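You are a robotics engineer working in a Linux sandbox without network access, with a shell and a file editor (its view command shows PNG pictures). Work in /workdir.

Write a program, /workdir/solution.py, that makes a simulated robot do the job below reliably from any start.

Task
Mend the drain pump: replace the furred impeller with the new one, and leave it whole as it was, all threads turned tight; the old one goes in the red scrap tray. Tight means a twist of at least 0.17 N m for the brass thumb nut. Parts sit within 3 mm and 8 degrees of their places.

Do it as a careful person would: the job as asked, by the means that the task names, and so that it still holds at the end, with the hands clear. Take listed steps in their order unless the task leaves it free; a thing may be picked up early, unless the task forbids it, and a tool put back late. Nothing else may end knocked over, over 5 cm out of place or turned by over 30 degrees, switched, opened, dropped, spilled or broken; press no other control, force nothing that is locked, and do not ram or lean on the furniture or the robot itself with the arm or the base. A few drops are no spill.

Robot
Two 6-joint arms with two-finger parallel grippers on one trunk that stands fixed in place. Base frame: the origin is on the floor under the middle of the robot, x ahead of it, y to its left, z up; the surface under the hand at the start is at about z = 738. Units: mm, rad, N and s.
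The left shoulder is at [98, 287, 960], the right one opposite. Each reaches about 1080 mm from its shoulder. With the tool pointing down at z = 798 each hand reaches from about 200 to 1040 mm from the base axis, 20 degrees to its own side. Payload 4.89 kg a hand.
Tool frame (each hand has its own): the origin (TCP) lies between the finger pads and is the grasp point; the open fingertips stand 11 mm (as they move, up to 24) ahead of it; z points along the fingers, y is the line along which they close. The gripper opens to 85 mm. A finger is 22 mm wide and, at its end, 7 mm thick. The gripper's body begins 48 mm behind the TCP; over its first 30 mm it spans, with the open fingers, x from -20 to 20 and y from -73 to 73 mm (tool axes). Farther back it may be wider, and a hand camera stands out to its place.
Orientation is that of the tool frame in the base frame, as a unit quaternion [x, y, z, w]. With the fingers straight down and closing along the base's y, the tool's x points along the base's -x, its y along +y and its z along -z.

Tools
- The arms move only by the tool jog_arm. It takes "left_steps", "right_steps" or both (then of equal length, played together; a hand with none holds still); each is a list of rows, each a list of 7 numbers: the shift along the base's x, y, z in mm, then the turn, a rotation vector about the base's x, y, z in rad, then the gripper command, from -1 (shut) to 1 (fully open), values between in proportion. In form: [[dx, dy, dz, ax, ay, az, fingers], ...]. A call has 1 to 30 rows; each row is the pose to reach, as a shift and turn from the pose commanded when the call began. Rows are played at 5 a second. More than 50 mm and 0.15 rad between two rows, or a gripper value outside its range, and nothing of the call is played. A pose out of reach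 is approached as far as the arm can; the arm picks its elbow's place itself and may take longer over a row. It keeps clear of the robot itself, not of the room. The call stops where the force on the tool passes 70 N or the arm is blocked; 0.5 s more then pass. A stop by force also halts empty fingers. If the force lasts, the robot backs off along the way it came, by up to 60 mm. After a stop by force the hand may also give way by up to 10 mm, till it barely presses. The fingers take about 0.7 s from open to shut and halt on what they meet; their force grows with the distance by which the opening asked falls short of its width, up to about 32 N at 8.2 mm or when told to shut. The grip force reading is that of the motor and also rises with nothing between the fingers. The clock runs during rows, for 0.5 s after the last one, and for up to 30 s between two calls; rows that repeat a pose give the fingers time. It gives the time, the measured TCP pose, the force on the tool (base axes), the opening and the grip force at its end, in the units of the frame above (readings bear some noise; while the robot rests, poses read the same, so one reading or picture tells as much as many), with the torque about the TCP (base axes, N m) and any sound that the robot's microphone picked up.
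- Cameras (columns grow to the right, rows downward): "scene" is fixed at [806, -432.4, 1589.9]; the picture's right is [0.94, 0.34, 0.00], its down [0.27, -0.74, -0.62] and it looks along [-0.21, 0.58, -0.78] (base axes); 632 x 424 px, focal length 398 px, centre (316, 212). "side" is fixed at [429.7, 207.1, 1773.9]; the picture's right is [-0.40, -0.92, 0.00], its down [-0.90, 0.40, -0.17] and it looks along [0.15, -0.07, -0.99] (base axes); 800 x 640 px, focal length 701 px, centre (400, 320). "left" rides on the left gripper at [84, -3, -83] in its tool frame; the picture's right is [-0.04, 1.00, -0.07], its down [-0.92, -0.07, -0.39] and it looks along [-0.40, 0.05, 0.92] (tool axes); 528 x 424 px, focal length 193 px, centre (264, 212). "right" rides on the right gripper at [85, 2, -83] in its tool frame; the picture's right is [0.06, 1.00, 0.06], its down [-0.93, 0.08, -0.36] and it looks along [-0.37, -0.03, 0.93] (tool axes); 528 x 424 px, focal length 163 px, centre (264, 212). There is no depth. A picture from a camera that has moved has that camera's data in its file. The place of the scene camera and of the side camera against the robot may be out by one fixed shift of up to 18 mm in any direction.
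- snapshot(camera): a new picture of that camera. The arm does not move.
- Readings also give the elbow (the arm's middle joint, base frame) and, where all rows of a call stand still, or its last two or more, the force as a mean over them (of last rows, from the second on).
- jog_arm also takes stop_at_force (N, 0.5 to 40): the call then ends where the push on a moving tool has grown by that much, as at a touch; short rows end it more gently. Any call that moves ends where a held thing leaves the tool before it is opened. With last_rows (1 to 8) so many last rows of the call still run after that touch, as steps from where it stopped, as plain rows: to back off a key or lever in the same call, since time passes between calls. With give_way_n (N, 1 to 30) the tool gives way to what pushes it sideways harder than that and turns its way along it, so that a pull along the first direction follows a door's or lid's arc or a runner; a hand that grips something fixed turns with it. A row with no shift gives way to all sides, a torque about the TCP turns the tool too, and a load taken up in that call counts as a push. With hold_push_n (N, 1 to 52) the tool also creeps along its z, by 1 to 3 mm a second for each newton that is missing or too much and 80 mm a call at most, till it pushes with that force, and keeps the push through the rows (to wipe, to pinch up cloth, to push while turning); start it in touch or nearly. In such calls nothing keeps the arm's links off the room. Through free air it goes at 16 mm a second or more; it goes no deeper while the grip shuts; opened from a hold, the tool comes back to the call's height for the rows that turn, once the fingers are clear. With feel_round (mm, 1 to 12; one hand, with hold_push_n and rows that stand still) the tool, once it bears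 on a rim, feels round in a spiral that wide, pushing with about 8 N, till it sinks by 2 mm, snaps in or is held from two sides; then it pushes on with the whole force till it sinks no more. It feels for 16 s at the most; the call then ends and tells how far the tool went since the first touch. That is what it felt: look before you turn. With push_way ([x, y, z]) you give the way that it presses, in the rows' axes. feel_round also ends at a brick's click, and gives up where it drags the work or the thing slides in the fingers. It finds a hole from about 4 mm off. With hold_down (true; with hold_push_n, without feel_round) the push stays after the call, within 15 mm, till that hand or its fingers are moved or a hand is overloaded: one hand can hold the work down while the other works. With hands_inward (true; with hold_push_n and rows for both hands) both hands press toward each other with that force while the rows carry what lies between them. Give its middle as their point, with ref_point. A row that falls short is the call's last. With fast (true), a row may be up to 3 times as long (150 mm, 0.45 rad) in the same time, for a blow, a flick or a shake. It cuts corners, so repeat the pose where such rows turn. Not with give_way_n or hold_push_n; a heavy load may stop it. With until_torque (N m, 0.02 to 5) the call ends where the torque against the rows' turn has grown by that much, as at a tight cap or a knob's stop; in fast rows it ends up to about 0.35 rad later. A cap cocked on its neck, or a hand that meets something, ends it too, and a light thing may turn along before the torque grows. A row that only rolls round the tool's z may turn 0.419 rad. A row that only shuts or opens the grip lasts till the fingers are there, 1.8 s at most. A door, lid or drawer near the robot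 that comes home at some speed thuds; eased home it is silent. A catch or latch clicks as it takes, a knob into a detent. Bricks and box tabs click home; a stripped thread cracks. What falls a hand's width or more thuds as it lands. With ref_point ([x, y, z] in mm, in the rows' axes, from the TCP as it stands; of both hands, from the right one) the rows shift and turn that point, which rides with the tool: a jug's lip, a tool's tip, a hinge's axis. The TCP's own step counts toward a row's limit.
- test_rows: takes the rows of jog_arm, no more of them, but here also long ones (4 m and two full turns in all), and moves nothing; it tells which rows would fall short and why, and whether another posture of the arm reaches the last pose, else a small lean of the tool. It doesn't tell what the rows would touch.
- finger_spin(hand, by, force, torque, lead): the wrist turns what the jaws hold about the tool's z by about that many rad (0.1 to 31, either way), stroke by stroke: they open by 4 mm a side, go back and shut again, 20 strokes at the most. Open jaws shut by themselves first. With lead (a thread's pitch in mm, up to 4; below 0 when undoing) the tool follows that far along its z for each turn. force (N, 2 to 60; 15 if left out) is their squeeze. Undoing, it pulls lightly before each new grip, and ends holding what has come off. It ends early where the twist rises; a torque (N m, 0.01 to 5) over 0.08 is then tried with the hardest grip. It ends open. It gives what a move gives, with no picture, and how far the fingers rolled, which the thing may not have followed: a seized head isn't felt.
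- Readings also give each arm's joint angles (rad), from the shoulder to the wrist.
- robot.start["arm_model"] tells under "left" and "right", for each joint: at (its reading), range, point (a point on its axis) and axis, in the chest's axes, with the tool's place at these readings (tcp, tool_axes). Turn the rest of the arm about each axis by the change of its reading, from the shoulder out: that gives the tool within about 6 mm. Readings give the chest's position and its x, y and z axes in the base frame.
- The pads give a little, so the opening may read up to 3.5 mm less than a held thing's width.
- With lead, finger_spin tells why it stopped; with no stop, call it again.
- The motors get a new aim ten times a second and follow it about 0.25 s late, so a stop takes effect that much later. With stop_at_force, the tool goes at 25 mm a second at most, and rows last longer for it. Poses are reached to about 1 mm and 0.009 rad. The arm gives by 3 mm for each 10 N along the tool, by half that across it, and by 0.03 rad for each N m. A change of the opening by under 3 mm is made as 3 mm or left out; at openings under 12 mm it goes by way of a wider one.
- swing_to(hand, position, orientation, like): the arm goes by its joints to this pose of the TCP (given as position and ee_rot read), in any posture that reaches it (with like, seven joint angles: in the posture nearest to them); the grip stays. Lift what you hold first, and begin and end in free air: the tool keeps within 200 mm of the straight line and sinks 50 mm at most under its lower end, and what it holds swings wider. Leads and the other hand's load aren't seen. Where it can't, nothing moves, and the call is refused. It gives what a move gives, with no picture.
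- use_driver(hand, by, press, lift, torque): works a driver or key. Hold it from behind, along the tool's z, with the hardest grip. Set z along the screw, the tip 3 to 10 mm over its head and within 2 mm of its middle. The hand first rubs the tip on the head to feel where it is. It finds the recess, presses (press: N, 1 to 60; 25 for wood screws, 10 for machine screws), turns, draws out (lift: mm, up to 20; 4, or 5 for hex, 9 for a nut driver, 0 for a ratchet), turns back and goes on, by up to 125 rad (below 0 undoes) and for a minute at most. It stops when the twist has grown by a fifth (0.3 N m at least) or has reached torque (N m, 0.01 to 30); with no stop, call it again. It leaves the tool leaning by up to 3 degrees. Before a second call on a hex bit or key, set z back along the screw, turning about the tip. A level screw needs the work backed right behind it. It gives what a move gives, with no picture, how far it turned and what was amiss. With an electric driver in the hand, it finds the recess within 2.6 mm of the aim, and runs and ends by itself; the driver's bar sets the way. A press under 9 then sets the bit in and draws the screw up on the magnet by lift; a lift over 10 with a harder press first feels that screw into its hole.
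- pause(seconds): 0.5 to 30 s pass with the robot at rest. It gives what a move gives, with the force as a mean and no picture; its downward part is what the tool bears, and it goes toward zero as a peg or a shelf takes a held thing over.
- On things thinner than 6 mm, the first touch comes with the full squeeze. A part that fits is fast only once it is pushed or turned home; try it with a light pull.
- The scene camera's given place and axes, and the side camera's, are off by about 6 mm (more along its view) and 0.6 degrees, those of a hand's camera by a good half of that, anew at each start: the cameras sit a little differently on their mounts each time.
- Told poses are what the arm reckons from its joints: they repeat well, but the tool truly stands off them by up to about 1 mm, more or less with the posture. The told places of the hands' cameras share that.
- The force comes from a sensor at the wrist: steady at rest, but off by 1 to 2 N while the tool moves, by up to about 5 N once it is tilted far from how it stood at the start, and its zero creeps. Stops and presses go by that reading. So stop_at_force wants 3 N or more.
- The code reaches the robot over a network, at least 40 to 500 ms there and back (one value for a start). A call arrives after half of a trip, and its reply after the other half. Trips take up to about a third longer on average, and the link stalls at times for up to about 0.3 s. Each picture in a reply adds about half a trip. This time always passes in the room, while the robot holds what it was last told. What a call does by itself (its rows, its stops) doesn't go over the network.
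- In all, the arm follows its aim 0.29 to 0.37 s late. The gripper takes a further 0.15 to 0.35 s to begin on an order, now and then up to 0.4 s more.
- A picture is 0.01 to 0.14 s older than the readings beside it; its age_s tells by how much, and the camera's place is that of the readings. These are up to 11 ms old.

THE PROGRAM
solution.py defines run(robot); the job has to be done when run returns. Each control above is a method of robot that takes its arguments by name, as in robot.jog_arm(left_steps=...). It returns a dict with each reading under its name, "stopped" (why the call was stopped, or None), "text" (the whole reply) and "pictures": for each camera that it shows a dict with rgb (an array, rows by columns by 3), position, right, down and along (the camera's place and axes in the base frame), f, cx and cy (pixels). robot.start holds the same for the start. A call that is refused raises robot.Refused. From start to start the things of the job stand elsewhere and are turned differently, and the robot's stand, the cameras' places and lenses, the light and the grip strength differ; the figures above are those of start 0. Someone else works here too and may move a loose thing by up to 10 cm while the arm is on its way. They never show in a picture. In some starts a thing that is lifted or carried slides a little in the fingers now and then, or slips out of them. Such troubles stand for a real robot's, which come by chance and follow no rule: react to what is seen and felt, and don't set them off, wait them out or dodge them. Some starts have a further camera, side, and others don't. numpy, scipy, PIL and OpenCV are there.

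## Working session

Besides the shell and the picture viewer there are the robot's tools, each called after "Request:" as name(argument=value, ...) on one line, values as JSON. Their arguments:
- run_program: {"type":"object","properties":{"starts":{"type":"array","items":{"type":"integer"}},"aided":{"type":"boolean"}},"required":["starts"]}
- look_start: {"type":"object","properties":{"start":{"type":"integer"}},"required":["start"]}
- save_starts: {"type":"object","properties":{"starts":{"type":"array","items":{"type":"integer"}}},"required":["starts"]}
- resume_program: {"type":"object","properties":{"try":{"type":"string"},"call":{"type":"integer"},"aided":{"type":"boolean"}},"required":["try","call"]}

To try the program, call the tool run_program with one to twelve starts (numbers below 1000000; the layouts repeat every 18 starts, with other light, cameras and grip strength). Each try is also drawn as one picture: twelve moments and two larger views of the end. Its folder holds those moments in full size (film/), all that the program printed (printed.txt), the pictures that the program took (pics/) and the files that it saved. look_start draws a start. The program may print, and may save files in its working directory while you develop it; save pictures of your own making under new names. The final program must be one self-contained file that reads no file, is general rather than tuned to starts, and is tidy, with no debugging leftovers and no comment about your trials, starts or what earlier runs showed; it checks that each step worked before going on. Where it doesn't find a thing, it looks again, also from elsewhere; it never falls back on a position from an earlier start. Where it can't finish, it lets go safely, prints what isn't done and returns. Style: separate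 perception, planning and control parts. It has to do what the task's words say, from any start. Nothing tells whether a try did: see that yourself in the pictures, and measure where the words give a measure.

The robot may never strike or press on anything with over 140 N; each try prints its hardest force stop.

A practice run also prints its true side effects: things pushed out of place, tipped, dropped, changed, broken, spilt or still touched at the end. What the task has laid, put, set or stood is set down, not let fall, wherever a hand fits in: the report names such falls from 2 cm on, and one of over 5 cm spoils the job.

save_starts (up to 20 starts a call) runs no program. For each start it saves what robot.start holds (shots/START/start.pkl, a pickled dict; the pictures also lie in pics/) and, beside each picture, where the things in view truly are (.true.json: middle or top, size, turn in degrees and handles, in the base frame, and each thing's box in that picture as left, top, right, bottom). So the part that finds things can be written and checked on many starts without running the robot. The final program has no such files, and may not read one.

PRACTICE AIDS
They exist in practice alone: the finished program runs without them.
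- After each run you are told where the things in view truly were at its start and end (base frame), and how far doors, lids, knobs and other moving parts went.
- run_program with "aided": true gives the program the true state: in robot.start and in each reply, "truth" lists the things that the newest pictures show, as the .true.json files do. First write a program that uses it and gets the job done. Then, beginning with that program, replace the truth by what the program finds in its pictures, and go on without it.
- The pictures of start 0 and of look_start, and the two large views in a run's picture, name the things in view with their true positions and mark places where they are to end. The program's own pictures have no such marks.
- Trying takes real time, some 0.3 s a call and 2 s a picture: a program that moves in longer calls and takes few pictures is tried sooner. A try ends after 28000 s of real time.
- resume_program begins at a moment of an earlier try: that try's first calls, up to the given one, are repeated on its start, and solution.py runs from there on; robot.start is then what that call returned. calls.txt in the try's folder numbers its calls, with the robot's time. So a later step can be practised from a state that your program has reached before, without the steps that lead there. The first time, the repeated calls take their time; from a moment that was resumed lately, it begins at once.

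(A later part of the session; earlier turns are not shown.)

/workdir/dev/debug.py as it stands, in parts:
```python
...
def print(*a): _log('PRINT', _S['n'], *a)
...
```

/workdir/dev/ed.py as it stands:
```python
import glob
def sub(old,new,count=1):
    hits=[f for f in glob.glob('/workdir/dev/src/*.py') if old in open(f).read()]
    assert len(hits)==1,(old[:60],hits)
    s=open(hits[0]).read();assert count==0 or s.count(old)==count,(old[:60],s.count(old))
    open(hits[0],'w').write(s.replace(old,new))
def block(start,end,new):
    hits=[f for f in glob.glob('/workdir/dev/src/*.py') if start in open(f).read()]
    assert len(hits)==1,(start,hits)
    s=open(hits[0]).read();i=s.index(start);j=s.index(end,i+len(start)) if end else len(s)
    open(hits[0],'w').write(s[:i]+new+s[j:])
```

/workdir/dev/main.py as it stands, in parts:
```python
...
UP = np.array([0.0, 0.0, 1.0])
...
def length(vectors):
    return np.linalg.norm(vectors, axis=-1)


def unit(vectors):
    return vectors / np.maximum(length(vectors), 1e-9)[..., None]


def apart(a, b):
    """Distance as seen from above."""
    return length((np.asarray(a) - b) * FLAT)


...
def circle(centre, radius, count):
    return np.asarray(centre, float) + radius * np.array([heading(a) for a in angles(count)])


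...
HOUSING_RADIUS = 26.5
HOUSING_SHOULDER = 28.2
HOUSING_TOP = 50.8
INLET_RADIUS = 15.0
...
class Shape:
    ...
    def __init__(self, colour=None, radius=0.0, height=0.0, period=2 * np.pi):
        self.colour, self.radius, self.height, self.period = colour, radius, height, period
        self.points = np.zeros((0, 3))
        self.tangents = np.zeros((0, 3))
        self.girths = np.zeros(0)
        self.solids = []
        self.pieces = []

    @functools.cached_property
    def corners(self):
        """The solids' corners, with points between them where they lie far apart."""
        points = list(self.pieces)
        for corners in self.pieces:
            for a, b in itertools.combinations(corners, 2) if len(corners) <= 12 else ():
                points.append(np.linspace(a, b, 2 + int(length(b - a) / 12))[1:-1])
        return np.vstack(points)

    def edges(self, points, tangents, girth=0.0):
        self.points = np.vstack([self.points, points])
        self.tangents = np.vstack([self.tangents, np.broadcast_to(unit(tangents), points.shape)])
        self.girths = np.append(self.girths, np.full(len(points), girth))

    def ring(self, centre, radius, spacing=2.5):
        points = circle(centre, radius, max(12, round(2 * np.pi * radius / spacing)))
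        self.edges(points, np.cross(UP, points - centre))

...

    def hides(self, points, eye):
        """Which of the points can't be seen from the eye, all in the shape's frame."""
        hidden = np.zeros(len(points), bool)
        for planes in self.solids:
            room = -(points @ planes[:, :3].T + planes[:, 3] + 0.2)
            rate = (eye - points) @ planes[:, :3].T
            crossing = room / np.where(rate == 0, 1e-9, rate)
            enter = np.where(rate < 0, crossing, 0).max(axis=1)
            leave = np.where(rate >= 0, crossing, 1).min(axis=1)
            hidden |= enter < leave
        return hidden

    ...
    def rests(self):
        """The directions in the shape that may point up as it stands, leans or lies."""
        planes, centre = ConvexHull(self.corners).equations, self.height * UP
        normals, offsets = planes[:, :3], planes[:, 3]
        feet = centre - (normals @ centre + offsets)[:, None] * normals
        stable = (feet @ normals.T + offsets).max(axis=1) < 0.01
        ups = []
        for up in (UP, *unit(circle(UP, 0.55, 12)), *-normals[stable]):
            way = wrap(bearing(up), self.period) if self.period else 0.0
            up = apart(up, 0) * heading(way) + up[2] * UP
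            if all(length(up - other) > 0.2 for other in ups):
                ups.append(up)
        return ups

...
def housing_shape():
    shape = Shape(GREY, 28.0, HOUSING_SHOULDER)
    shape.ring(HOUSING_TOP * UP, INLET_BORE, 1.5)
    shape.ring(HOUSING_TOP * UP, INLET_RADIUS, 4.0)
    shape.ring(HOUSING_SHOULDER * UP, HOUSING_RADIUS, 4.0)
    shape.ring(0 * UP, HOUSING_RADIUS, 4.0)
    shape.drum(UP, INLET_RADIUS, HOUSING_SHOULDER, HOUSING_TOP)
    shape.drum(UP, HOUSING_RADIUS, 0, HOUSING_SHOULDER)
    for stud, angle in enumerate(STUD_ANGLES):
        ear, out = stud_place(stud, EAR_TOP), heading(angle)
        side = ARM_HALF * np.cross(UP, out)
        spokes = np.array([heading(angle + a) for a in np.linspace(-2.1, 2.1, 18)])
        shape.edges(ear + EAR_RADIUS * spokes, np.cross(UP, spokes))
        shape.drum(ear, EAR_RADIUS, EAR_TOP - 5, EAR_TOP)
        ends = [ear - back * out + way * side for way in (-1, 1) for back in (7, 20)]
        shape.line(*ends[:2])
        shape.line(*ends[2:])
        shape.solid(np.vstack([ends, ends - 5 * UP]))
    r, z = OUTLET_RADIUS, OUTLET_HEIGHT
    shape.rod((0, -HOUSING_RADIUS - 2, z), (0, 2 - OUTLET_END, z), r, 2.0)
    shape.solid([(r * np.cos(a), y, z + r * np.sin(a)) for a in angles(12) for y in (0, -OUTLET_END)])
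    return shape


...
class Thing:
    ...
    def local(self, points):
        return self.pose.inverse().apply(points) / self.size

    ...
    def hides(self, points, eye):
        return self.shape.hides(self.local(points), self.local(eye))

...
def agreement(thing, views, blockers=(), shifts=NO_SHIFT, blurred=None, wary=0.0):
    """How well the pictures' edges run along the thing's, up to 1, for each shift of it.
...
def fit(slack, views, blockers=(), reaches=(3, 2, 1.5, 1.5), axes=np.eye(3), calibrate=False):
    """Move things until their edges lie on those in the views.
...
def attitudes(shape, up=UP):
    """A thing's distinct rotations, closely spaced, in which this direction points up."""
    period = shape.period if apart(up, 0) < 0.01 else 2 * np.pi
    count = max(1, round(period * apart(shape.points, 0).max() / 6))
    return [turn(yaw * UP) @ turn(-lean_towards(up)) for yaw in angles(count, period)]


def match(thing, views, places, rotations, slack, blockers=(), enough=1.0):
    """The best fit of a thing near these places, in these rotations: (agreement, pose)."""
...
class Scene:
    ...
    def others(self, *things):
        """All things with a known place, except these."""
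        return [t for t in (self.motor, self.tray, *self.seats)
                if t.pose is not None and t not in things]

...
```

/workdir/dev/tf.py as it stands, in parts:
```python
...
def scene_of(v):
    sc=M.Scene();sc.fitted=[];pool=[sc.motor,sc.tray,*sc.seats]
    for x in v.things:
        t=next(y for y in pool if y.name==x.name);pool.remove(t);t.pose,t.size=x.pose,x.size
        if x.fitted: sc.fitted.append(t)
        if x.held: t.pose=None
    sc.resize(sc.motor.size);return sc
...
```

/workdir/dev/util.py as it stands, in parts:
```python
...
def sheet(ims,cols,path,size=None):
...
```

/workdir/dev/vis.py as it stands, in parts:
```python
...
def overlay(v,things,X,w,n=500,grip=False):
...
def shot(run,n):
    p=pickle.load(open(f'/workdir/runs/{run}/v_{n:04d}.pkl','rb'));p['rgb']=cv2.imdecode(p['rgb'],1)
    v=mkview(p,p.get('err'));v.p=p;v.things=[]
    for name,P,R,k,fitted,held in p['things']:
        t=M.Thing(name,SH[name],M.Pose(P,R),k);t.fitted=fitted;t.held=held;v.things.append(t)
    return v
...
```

View /workdir/dev/a.png

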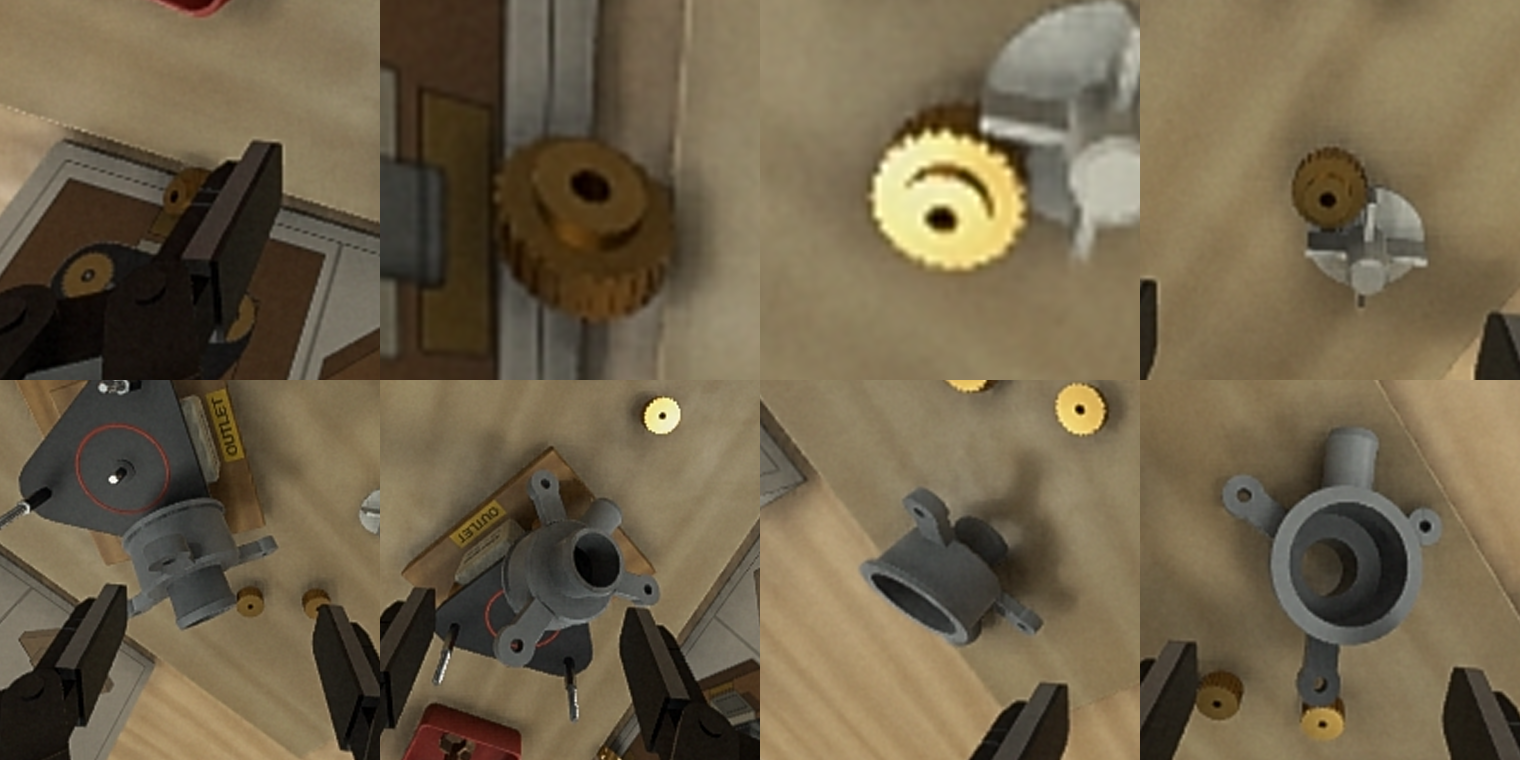

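```bash
cd /workdir/dev; cat > e.py <<'E'
from ed import *
sub('''        for up in (UP, *unit(circle(UP, 0.55, 12)), *-normals[stable]):''','''        leaning = unit(np.vstack([circle(UP, 0.52, 12), circle(UP, 1.2, 12), circle(-UP, 0.9, 6)]))
        for up in (UP, -UP, *-normals[stable], *leaning):''')
sub("length(up - other) > 0.2 for","length(up - other) > 0.23 for")
sub('''    period = shape.period if apart(up, 0) < 0.01 else 2 * np.pi
    count = max(1, round(period * apart(shape.points, 0).max() / 6))
''','''    period, step = shape.period, 6 / apart(shape.points, 0).max()
    if apart(up, 0) > 0.01:
        period, step = 2 * np.pi, max(step, 0.25)
    count = max(1, round(period / step))
''')
sub("    shape.ring(0 * UP, HOUSING_RADIUS, 4.0)\n","    shape.ring(0 * UP, HOUSING_RADIUS, 4.0)\n    shape.ring(0 * UP, HOUSING_BORE, 4.0)\n")
sub("HOUSING_SHOULDER = 28.2\n","HOUSING_BORE = 22.5\nHOUSING_SHOULDER = 28.2\n")
sub('''    def hides(self, points, eye):
        return self.shape.hides(self.local(points), self.local(eye))
''','''    def hides(self, points, eye):
        points, eye = self.local(points), self.local(eye)
        hidden = length(np.cross(eye, unit(points - eye))) < self.shape.extent
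        if hidden.any():
            hidden[hidden] = self.shape.hides(points[hidden], eye)
        return hidden
''')
sub('''    def edges(self, points, tangents, girth=0.0):''','''    @functools.cached_property
    def extent(self):
        return length(np.vstack(self.pieces)).max()

    def edges(self, points, tangents, girth=0.0):''')
E
python3 e.py; cat > t.py <<'E'
from tf import *
import cProfile,pstats
R='021_start9'
vs=[shot(R,n) for n in (997,999,1001,1003)];sc=scene_of(shot(R,1006));t=sc.housing
M.fit({t:(3,3,3,.1,.1,.1)},vs);print(M.agreement(t,vs))
sheet([overlay(v,[t],t.middle,65,450) for v in vs],4,'a.png')
pr=cProfile.Profile();pr.enable()
for up in t.shape.rests()[2:8]: M.match(t,vs[:2],[t.middle],M.attitudes(t.shape,up),(7,7,5,.15,.15,.15),sc.others(t))
pr.disable();print(len(t.shape.rests()));pstats.Stats(pr).sort_stats('cumtime').print_stats(14)
E
python3 t.py | cut -c1-120 | grep -v '^$'
```

```text
[0.5]
38
         1001948 function calls (1001940 primitive calls) in 2.380 seconds
   Ordered by: cumulative time
   List reduced from 168 to 14 due to restriction <14>
   ncalls  tottime  percall  cumtime  percall filename:lineno(function)
        6    0.002    0.000    2.361    0.394 /workdir/dev/main.py:670(match)
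      168    0.022    0.000    1.825    0.011 /workdir/dev/main.py:571(agreement)
      336    0.277    0.001    1.796    0.005 /workdir/dev/main.py:555(evidence)
      516    0.014    0.000    0.907    0.002 /workdir/dev/main.py:532(edges_of)
      516    0.029    0.000    0.772    0.001 /workdir/dev/main.py:525(shows)
     4644    0.029    0.000    0.719    0.000 /workdir/dev/main.py:460(hides)
     3660    0.334    0.000    0.557    0.000 /workdir/dev/main.py:518(project)
    37255    0.523    0.000    0.523    0.000 {method 'reduce' of 'numpy.ufunc' objects}
       18    0.011    0.001    0.522    0.029 /workdir/dev/main.py:584(fit)
     1032    0.207    0.000    0.374    0.000 /workdir/dev/main.py:246(hides)
     2268    0.001    0.000    0.305    0.000 {method 'sum' of 'numpy.ndarray' objects}
    15096    0.211    0.000    0.212    0.000 /workdir/dev/main.py:102(apply)
```

View /workdir/dev/a.png

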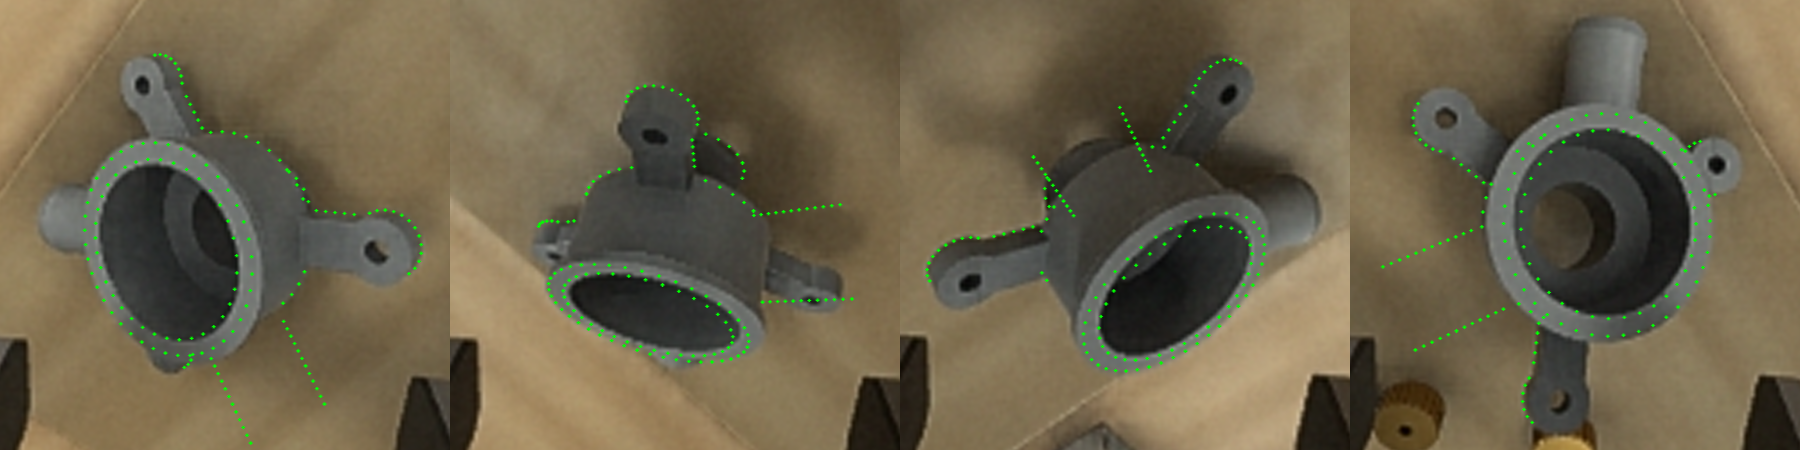

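```bash
cd /workdir/dev; wc -l src/*.py; cat src/a_geometry.py src/b_models.py
```

```text
  126 src/a_geometry.py
  344 src/b_models.py
  435 src/c_perception.py
  197 src/d_planning.py
  160 src/e_control.py
  687 src/f_job.py
 1949 total
"""Mend the drain pump: swap its furred impeller for the new one and close it up again.

The file has five parts: geometry, models of the things, perception, planning and control.
The job's steps at the end tie them together. Units are mm, rad, N and N m.
"""
import functools
import itertools

import cv2
import numpy as np
from scipy.spatial import ConvexHull
from scipy.spatial.distance import cdist
from scipy.spatial.transform import Rotation


class Setback(Exception):
    """A step did not work out; it may be tried again."""


# ======================================================================================
# Geometry
# ======================================================================================

UP = np.array([0.0, 0.0, 1.0])
FLAT = np.array([1.0, 1.0, 0.0])


def first(pair):
    return pair[0]


def length(vectors):
    return np.linalg.norm(vectors, axis=-1)


def unit(vectors):
    return vectors / np.maximum(length(vectors), 1e-9)[..., None]


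def apart(a, b):
    """Distance as seen from above."""
    return length((np.asarray(a) - b) * FLAT)


def at_height(point, z):
    return np.array([point[0], point[1], z], float)


def heading(angle):
    return np.array([np.cos(angle), np.sin(angle), 0.0])


def bearing(vector):
    return np.arctan2(vector[1], vector[0])


def wrap(angle, period=2 * np.pi):
    return (angle + period / 2) % period - period / 2


def turn(vector):
    return Rotation.from_rotvec(vector).as_matrix()


def turn_vector(matrix):
    return Rotation.from_matrix(matrix).as_rotvec()


def lean_towards(axis):
    """The shortest turn, as a vector, that takes the vertical to this axis."""
    hinge = np.cross(UP, axis)
    angle = np.arctan2(length(hinge), axis[2])
    return angle * (unit(hinge) if length(hinge) > 1e-6 else heading(0.0))


def angles(count, period=2 * np.pi):
    return np.arange(count) * period / count


def circle(centre, radius, count):
    return np.asarray(centre, float) + radius * np.array([heading(a) for a in angles(count)])


def box(xs, ys, zs):
    return np.array(list(itertools.product(xs, ys, zs)), float)


class Pose:
    """A position p and a rotation matrix R."""

    def __init__(self, p, R=None):
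        self.p = np.array(p, float)
        self.R = np.eye(3) if R is None else np.array(R, float)

    @classmethod
    def facing(cls, p, yaw, lean=(0.0, 0.0, 0.0)):
        return cls(p, turn(lean) @ turn(yaw * UP))

    def __matmul__(self, other):
        return Pose(self.apply(other.p), self.R @ other.R)

    def apply(self, points):
        return np.asarray(points) @ self.R.T + self.p

    def inverse(self):
        return Pose(-self.R.T @ self.p, self.R.T)

    def shifted(self, shift):
        return Pose(self.p + shift, self.R)

    def is_near(self, other, distance, angle):
        return length(self.p - other.p) < distance and length(turn_vector(self.R @ other.R.T)) < angle

    @property
    def lean(self):
        return lean_towards(self.R[:, 2])

    @property
    def tilt(self):
        return length(self.lean)

    @property
    def yaw(self):
        return bearing(turn(-self.lean) @ self.R[:, 0])


# ======================================================================================
# Models: nominal sizes, each in its thing's own frame with the origin under its middle.
# The pump's parts share one size factor, which is measured.
# ======================================================================================

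TABLE_Z = 738.0
BOARD_THICKNESS = 11.0

BASE_HALF_X = 79.0
BASE_HALF_Y = 65.0
BASE_TOP = 17.4
PLATE_TOP = 66.0
PLATE_CIRCLE = 40.7
PLATE_CORNER = 20.3
SEAL_INNER = 23.1
SEAL_OUTER = 25.9
STUD_CIRCLE = 46.3
STUD_ANGLES = np.radians([90, 210, 330])
STUD_TOP = 109.0
HOUSING_SEAT = 66.7
IMPELLER_SEAT = 69.0
NUT_SEAT = 96.4
NUT_UNDER_RIM = 4.1
PUMP_LEDGES = np.array([BASE_TOP, PLATE_TOP, NUT_SEAT + 5])

HOUSING_RADIUS = 26.5
HOUSING_BORE = 22.5
HOUSING_SHOULDER = 28.2
HOUSING_TOP = 50.8
INLET_RADIUS = 15.0
INLET_BORE = 11.9
EAR_RADIUS = 8.5
EAR_TOP = 29.8
ARM_HALF = 6.6
OUTLET_RADIUS = 10.4
OUTLET_HEIGHT = 15.2
OUTLET_END = 55.0

NUT_WIDTH = 23.0
NUT_RADIUS = 10.9
COLLAR_RADIUS = 7.2
COLLAR_TOP = 4.6
NUT_TOP = 16.7
NUT_BORE = 2.3
THREAD_PITCH = 0.8

DISC_RADIUS = 19.6
DISC_TOP = 2.3
VANE_TOP = 12.5
VANE_HALF = 1.45
HUB_RADIUS = 6.4
HUB_FACE = 5.4
HUB_TOP = 23.4

TRAY_HALF = 54.5
TRAY_FLOOR = 4.0
TRAY_TOP = 24.0

GREY = (-1.0, 0.0, 1.0)
WHITE = (-0.5, 0.0, 1.0)
BRASS = (0.5, 0.5, -1.0)
RED = (1.0, -1.0, 0.0)
DARK = (-1.0, 0.0, 0.0)


class Shape:
    """Samples of a thing's edges, and convex solids that hide what lies behind them.

    From afar the thing is a spot of some colour, radius and height. It looks the same
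    again after a turn by its period (0 for a round thing).
    """

    def __init__(self, colour=None, radius=0.0, height=0.0, period=2 * np.pi):
        self.colour, self.radius, self.height, self.period = colour, radius, height, period
        self.points = np.zeros((0, 3))
        self.tangents = np.zeros((0, 3))
        self.girths = np.zeros(0)
        self.solids = []
        self.pieces = []

    def corners(self):
        """The solids' corners, with points between them where they lie far apart."""
        points = list(self.pieces)
        for corners in self.pieces:
            for a, b in itertools.combinations(corners, 2) if len(corners) <= 12 else ():
                points.append(np.linspace(a, b, 2 + int(length(b - a) / 12))[1:-1])
        return np.vstack(points)

    def extent(self):
        return length(np.vstack(self.pieces)).max()

    def edges(self, points, tangents, girth=0.0):
        self.points = np.vstack([self.points, points])
        self.tangents = np.vstack([self.tangents, np.broadcast_to(unit(tangents), points.shape)])
        self.girths = np.append(self.girths, np.full(len(points), girth))

    def ring(self, centre, radius, spacing=2.5):
        points = circle(centre, radius, max(12, round(2 * np.pi * radius / spacing)))
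        self.edges(points, np.cross(UP, points - centre))

    def line(self, start, end, spacing=2.5, girth=0.0):
        along = np.subtract(end, start).astype(float)
        count = max(1, round(length(along) / spacing))
        self.edges(start + np.outer((np.arange(count) + 0.5) / count, along), along, girth)

    def rod(self, start, end, radius, spacing=2.5):
        """The two outlines of a round bar; where they lie depends on the viewer."""
        self.line(start, end, spacing, radius)
        self.line(start, end, spacing, -radius)

    def solid(self, corners):
        self.solids.append(np.unique(ConvexHull(corners).equations.round(5), axis=0))
        self.pieces.append(np.asarray(corners, float))

    def drum(self, centre, radius, bottom, top):
        self.solid(np.vstack([circle(at_height(centre, z), radius, 16) for z in (bottom, top)]))

    def hides(self, points, eye):
        """Which of the points can't be seen from the eye, all in the shape's frame."""
        hidden = np.zeros(len(points), bool)
        for planes in self.solids:
            room = -(points @ planes[:, :3].T + planes[:, 3] + 0.2)
            rate = (eye - points) @ planes[:, :3].T
            crossing = room / np.where(rate == 0, 1e-9, rate)
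            enter = np.where(rate < 0, crossing, 0).max(axis=1)
            leave = np.where(rate >= 0, crossing, 1).min(axis=1)
            hidden |= enter < leave
        return hidden

    def clearance(self, points):
        """A lower bound on the distance between the points and the solids."""
        return min((points @ planes[:, :3].T + planes[:, 3]).max(axis=1).min()
                   for planes in self.solids)

    def rests(self):
        """The directions in the shape that may point up as it stands, leans or lies."""
        planes, centre = ConvexHull(self.corners).equations, self.height * UP
        normals, offsets = planes[:, :3], planes[:, 3]
        feet = centre - (normals @ centre + offsets)[:, None] * normals
        stable = (feet @ normals.T + offsets).max(axis=1) < 0.01
        ups = []
        leaning = unit(np.vstack([circle(UP, 0.52, 12), circle(UP, 1.2, 12), circle(-UP, 0.9, 6)]))
        for up in (UP, -UP, *-normals[stable], *leaning):
            way = wrap(bearing(up), self.period) if self.period else 0.0
            up = apart(up, 0) * heading(way) + up[2] * UP
            if all(length(up - other) > 0.23 for other in ups):
                ups.append(up)
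        return ups

    def joined(self, *parts):
        """This shape with others, each given as (shape, place), fitted to it."""
        whole = Shape(self.colour, self.radius, self.height, self.period)
        for shape, place in ((self, np.zeros(3)),) + parts:
            whole.edges(shape.points + place, shape.tangents, shape.girths)
            whole.solids += [np.column_stack([s[:, :3], s[:, 3] - s[:, :3] @ place])
                             for s in shape.solids]
            whole.pieces += [corners + place for corners in shape.pieces]
        return whole


def stud_place(stud, z):
    return STUD_CIRCLE * heading(STUD_ANGLES[stud]) + z * UP


def motor_shape():
    shape = Shape(GREY, 45.0, PLATE_TOP + 12)
    x, y = BASE_HALF_X, BASE_HALF_Y
    corners = np.array([[x, y, BASE_TOP], [-x, y, BASE_TOP], [-x, -y, BASE_TOP], [x, -y, BASE_TOP]])
    for i in range(4):
        shape.line(corners[i - 1], corners[i], 8.0)
    shape.solid(box((-x, x), (-y, y), (0, BASE_TOP)))
    shape.solid(box((-50, 50), (-30, 30), (BASE_TOP, 42)))
    shape.solid(box((-24, 24), (-48, 30), (BASE_TOP, 58)))
    lobes = [PLATE_CIRCLE * heading(angle) + PLATE_TOP * UP for angle in STUD_ANGLES]
    for stud, angle in enumerate(STUD_ANGLES):
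        side = PLATE_CORNER * heading(angle - np.pi / 3)
        shape.line(lobes[stud - 1] + side, lobes[stud] + side, 3.0)
        spokes = np.array([heading(angle + a) for a in np.linspace(-0.95, 0.95, 14)])
        shape.edges(lobes[stud] + PLATE_CORNER * spokes, np.cross(UP, spokes))
        shape.drum(stud_place(stud, 0), 3.5, PLATE_TOP, STUD_TOP)
    shape.solid(np.vstack([circle(lobe - below * UP, PLATE_CORNER, 12)
                           for lobe in lobes for below in (0, 3)]))
    for radius in (SEAL_INNER, SEAL_OUTER):
        shape.ring(PLATE_TOP * UP, radius, 4.0)
    return shape


def housing_shape():
    shape = Shape(GREY, 28.0, HOUSING_SHOULDER)
    shape.ring(HOUSING_TOP * UP, INLET_BORE, 1.5)
    shape.ring(HOUSING_TOP * UP, INLET_RADIUS, 4.0)
    shape.ring(HOUSING_SHOULDER * UP, HOUSING_RADIUS, 4.0)
    shape.ring(0 * UP, HOUSING_RADIUS, 4.0)
    shape.ring(0 * UP, HOUSING_BORE, 4.0)
    shape.drum(UP, INLET_RADIUS, HOUSING_SHOULDER, HOUSING_TOP)
    shape.drum(UP, HOUSING_RADIUS, 0, HOUSING_SHOULDER)
    for stud, angle in enumerate(STUD_ANGLES):
        ear, out = stud_place(stud, EAR_TOP), heading(angle)
        side = ARM_HALF * np.cross(UP, out)
        spokes = np.array([heading(angle + a) for a in np.linspace(-2.1, 2.1, 18)])
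        shape.edges(ear + EAR_RADIUS * spokes, np.cross(UP, spokes))
        shape.drum(ear, EAR_RADIUS, EAR_TOP - 5, EAR_TOP)
        ends = [ear - back * out + way * side for way in (-1, 1) for back in (7, 20)]
        shape.line(*ends[:2])
        shape.line(*ends[2:])
        shape.solid(np.vstack([ends, ends - 5 * UP]))
    r, z = OUTLET_RADIUS, OUTLET_HEIGHT
    shape.rod((0, -HOUSING_RADIUS - 2, z), (0, 2 - OUTLET_END, z), r, 2.0)
    shape.solid([(r * np.cos(a), y, z + r * np.sin(a)) for a in angles(12) for y in (0, -OUTLET_END)])
    return shape


def nut_shape():
    shape = Shape(BRASS, NUT_RADIUS, (COLLAR_TOP + NUT_TOP) / 2, period=0.0)
    shape.ring(NUT_TOP * UP, NUT_RADIUS, 2.0)
    shape.ring(NUT_TOP * UP, NUT_BORE, 1.0)
    shape.ring(COLLAR_TOP * UP, NUT_RADIUS)
    shape.ring(0 * UP, COLLAR_RADIUS, 3.0)
    shape.ring(0 * UP, NUT_BORE, 1.0)
    shape.rod(COLLAR_TOP * UP, NUT_TOP * UP, NUT_RADIUS, 3.0)
    shape.rod(0 * UP, COLLAR_TOP * UP, COLLAR_RADIUS)
    shape.drum(UP, NUT_RADIUS, COLLAR_TOP, NUT_TOP)
    shape.drum(UP, COLLAR_RADIUS, 0, COLLAR_TOP)
    return shape


def impeller_shape(colour):
    shape = Shape(colour, DISC_RADIUS, VANE_TOP / 2, period=np.pi / 2)
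    shape.ring(0 * UP, DISC_RADIUS, 4.0)
    shape.ring(DISC_TOP * UP, DISC_RADIUS, 2.0)
    shape.ring(HUB_TOP * UP, HUB_FACE, 2.0)
    shape.rod(VANE_TOP * UP, HUB_TOP * UP, HUB_RADIUS, 4.0)
    shape.drum(UP, DISC_RADIUS, 0, DISC_TOP)
    shape.drum(UP, HUB_RADIUS, DISC_TOP, HUB_TOP)
    for angle in angles(4):
        vane = box((HUB_RADIUS + 1, DISC_RADIUS - 1), (-VANE_HALF, VANE_HALF), (DISC_TOP, VANE_TOP))
        vane = vane @ turn(angle * UP).T
        shape.line(vane[1], vane[5])
        shape.line(vane[3], vane[7])
        shape.solid(vane)
    return shape


def tray_shape():
    shape = Shape(RED, TRAY_HALF, TRAY_TOP / 2, period=np.pi / 2)
    for angle in angles(4):
        wall = box((TRAY_HALF - 3, TRAY_HALF), (8 - TRAY_HALF, TRAY_HALF - 8), (0, TRAY_TOP))
        wall = wall @ turn(angle * UP).T
        shape.line(wall[5], wall[7], 4.0)
        shape.line(wall[1], wall[3], 12.0)
        shape.solid(wall)
    shape.solid(box((-TRAY_HALF, TRAY_HALF), (-TRAY_HALF, TRAY_HALF), (-BOARD_THICKNESS, TRAY_FLOOR)))
    return shape


def fingertip_reach(opening):
    """How far the fingertips stand ahead of the TCP."""
    return np.interp(opening, (0, 26, 32, 40, 50, 70, 85), (24, 24, 23.3, 22.5, 20.9, 16.5, 11))


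def gripper_shape(opening):
    """The fingers, their links and the palm, in the hand's frame.

    That is the tool frame turned over: z points from the fingertips to the wrist, and the
    camera sits on the side of -x.
    """
    shape, gap, tip = Shape(), opening / 2, -fingertip_reach(opening)
    for side in (-1, 1):
        pad = box((-11.5, 11.5), (gap, gap + 8), (tip, tip + 40))
        link = np.vstack([box((-9, 9), (gap + 6, gap + 15), (tip + 14,)),
                          box((-20, 20), (gap + 3, gap + 25), (tip + 45,)),
                          box((-20, 20), (8, 63 + gap / 4), (82,))])
        shape.solid(pad * (1, side, 1))
        shape.solid(link * (1, side, 1))
    shape.solid(box((-22, 22), (-45, 45), (55, 130)))
    return shape


def hand_shape(opening):
    """The gripper with its camera, the box opposite and the wrist."""
    shape = gripper_shape(opening)
    shape.solid(box((-102, -20), (-18, 18), (76, 125)))
    shape.solid(box((20, 54), (-15, 15), (92, 126)))
    shape.drum(UP, 42, 90, 200)
    return shape


MOTOR = motor_shape()
HOUSING = housing_shape()
NUT = nut_shape()
NEW_IMPELLER = impeller_shape(WHITE)
OLD_IMPELLER = impeller_shape(DARK)
TRAY = tray_shape()


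class Thing:
    """A thing of the job: its shape, its size factor and where it was last known to be."""

    def __init__(self, name, shape, pose=None, size=1.0):
        self.name, self.shape, self.pose, self.size = name, shape, pose, size

    def at(self, pose):
        return Thing(self.name, self.shape, pose, self.size)

    def point(self, local):
        return self.pose.apply(self.size * np.asarray(local))

    def local(self, points):
        return self.pose.inverse().apply(points) / self.size

    @property
    def middle(self):
        return self.point(self.shape.height * UP)

    @property
    def corners(self):
        return self.point(self.shape.corners)

    @property
    def lowest(self):
        return self.corners[:, 2].min()

    def pieces(self):
        return [self.point(corners) for corners in self.shape.pieces]

    def outline(self, eye):
        """Edge points and their tangents in the base frame, for a viewer at eye."""
        points, tangents = self.point(self.shape.points), self.shape.tangents @ self.pose.R.T
        across = unit(np.cross(tangents, eye - points))
        return points + self.size * self.shape.girths[:, None] * across, tangents

    def hides(self, points, eye):
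        points, eye = self.local(points), self.local(eye)
        hidden = length(np.cross(eye, unit(points - eye))) < self.shape.extent
        if hidden.any():
            hidden[hidden] = self.shape.hides(points[hidden], eye)
        return hidden

    def clearance(self, points):
        return self.size * self.shape.clearance(self.local(points))
```

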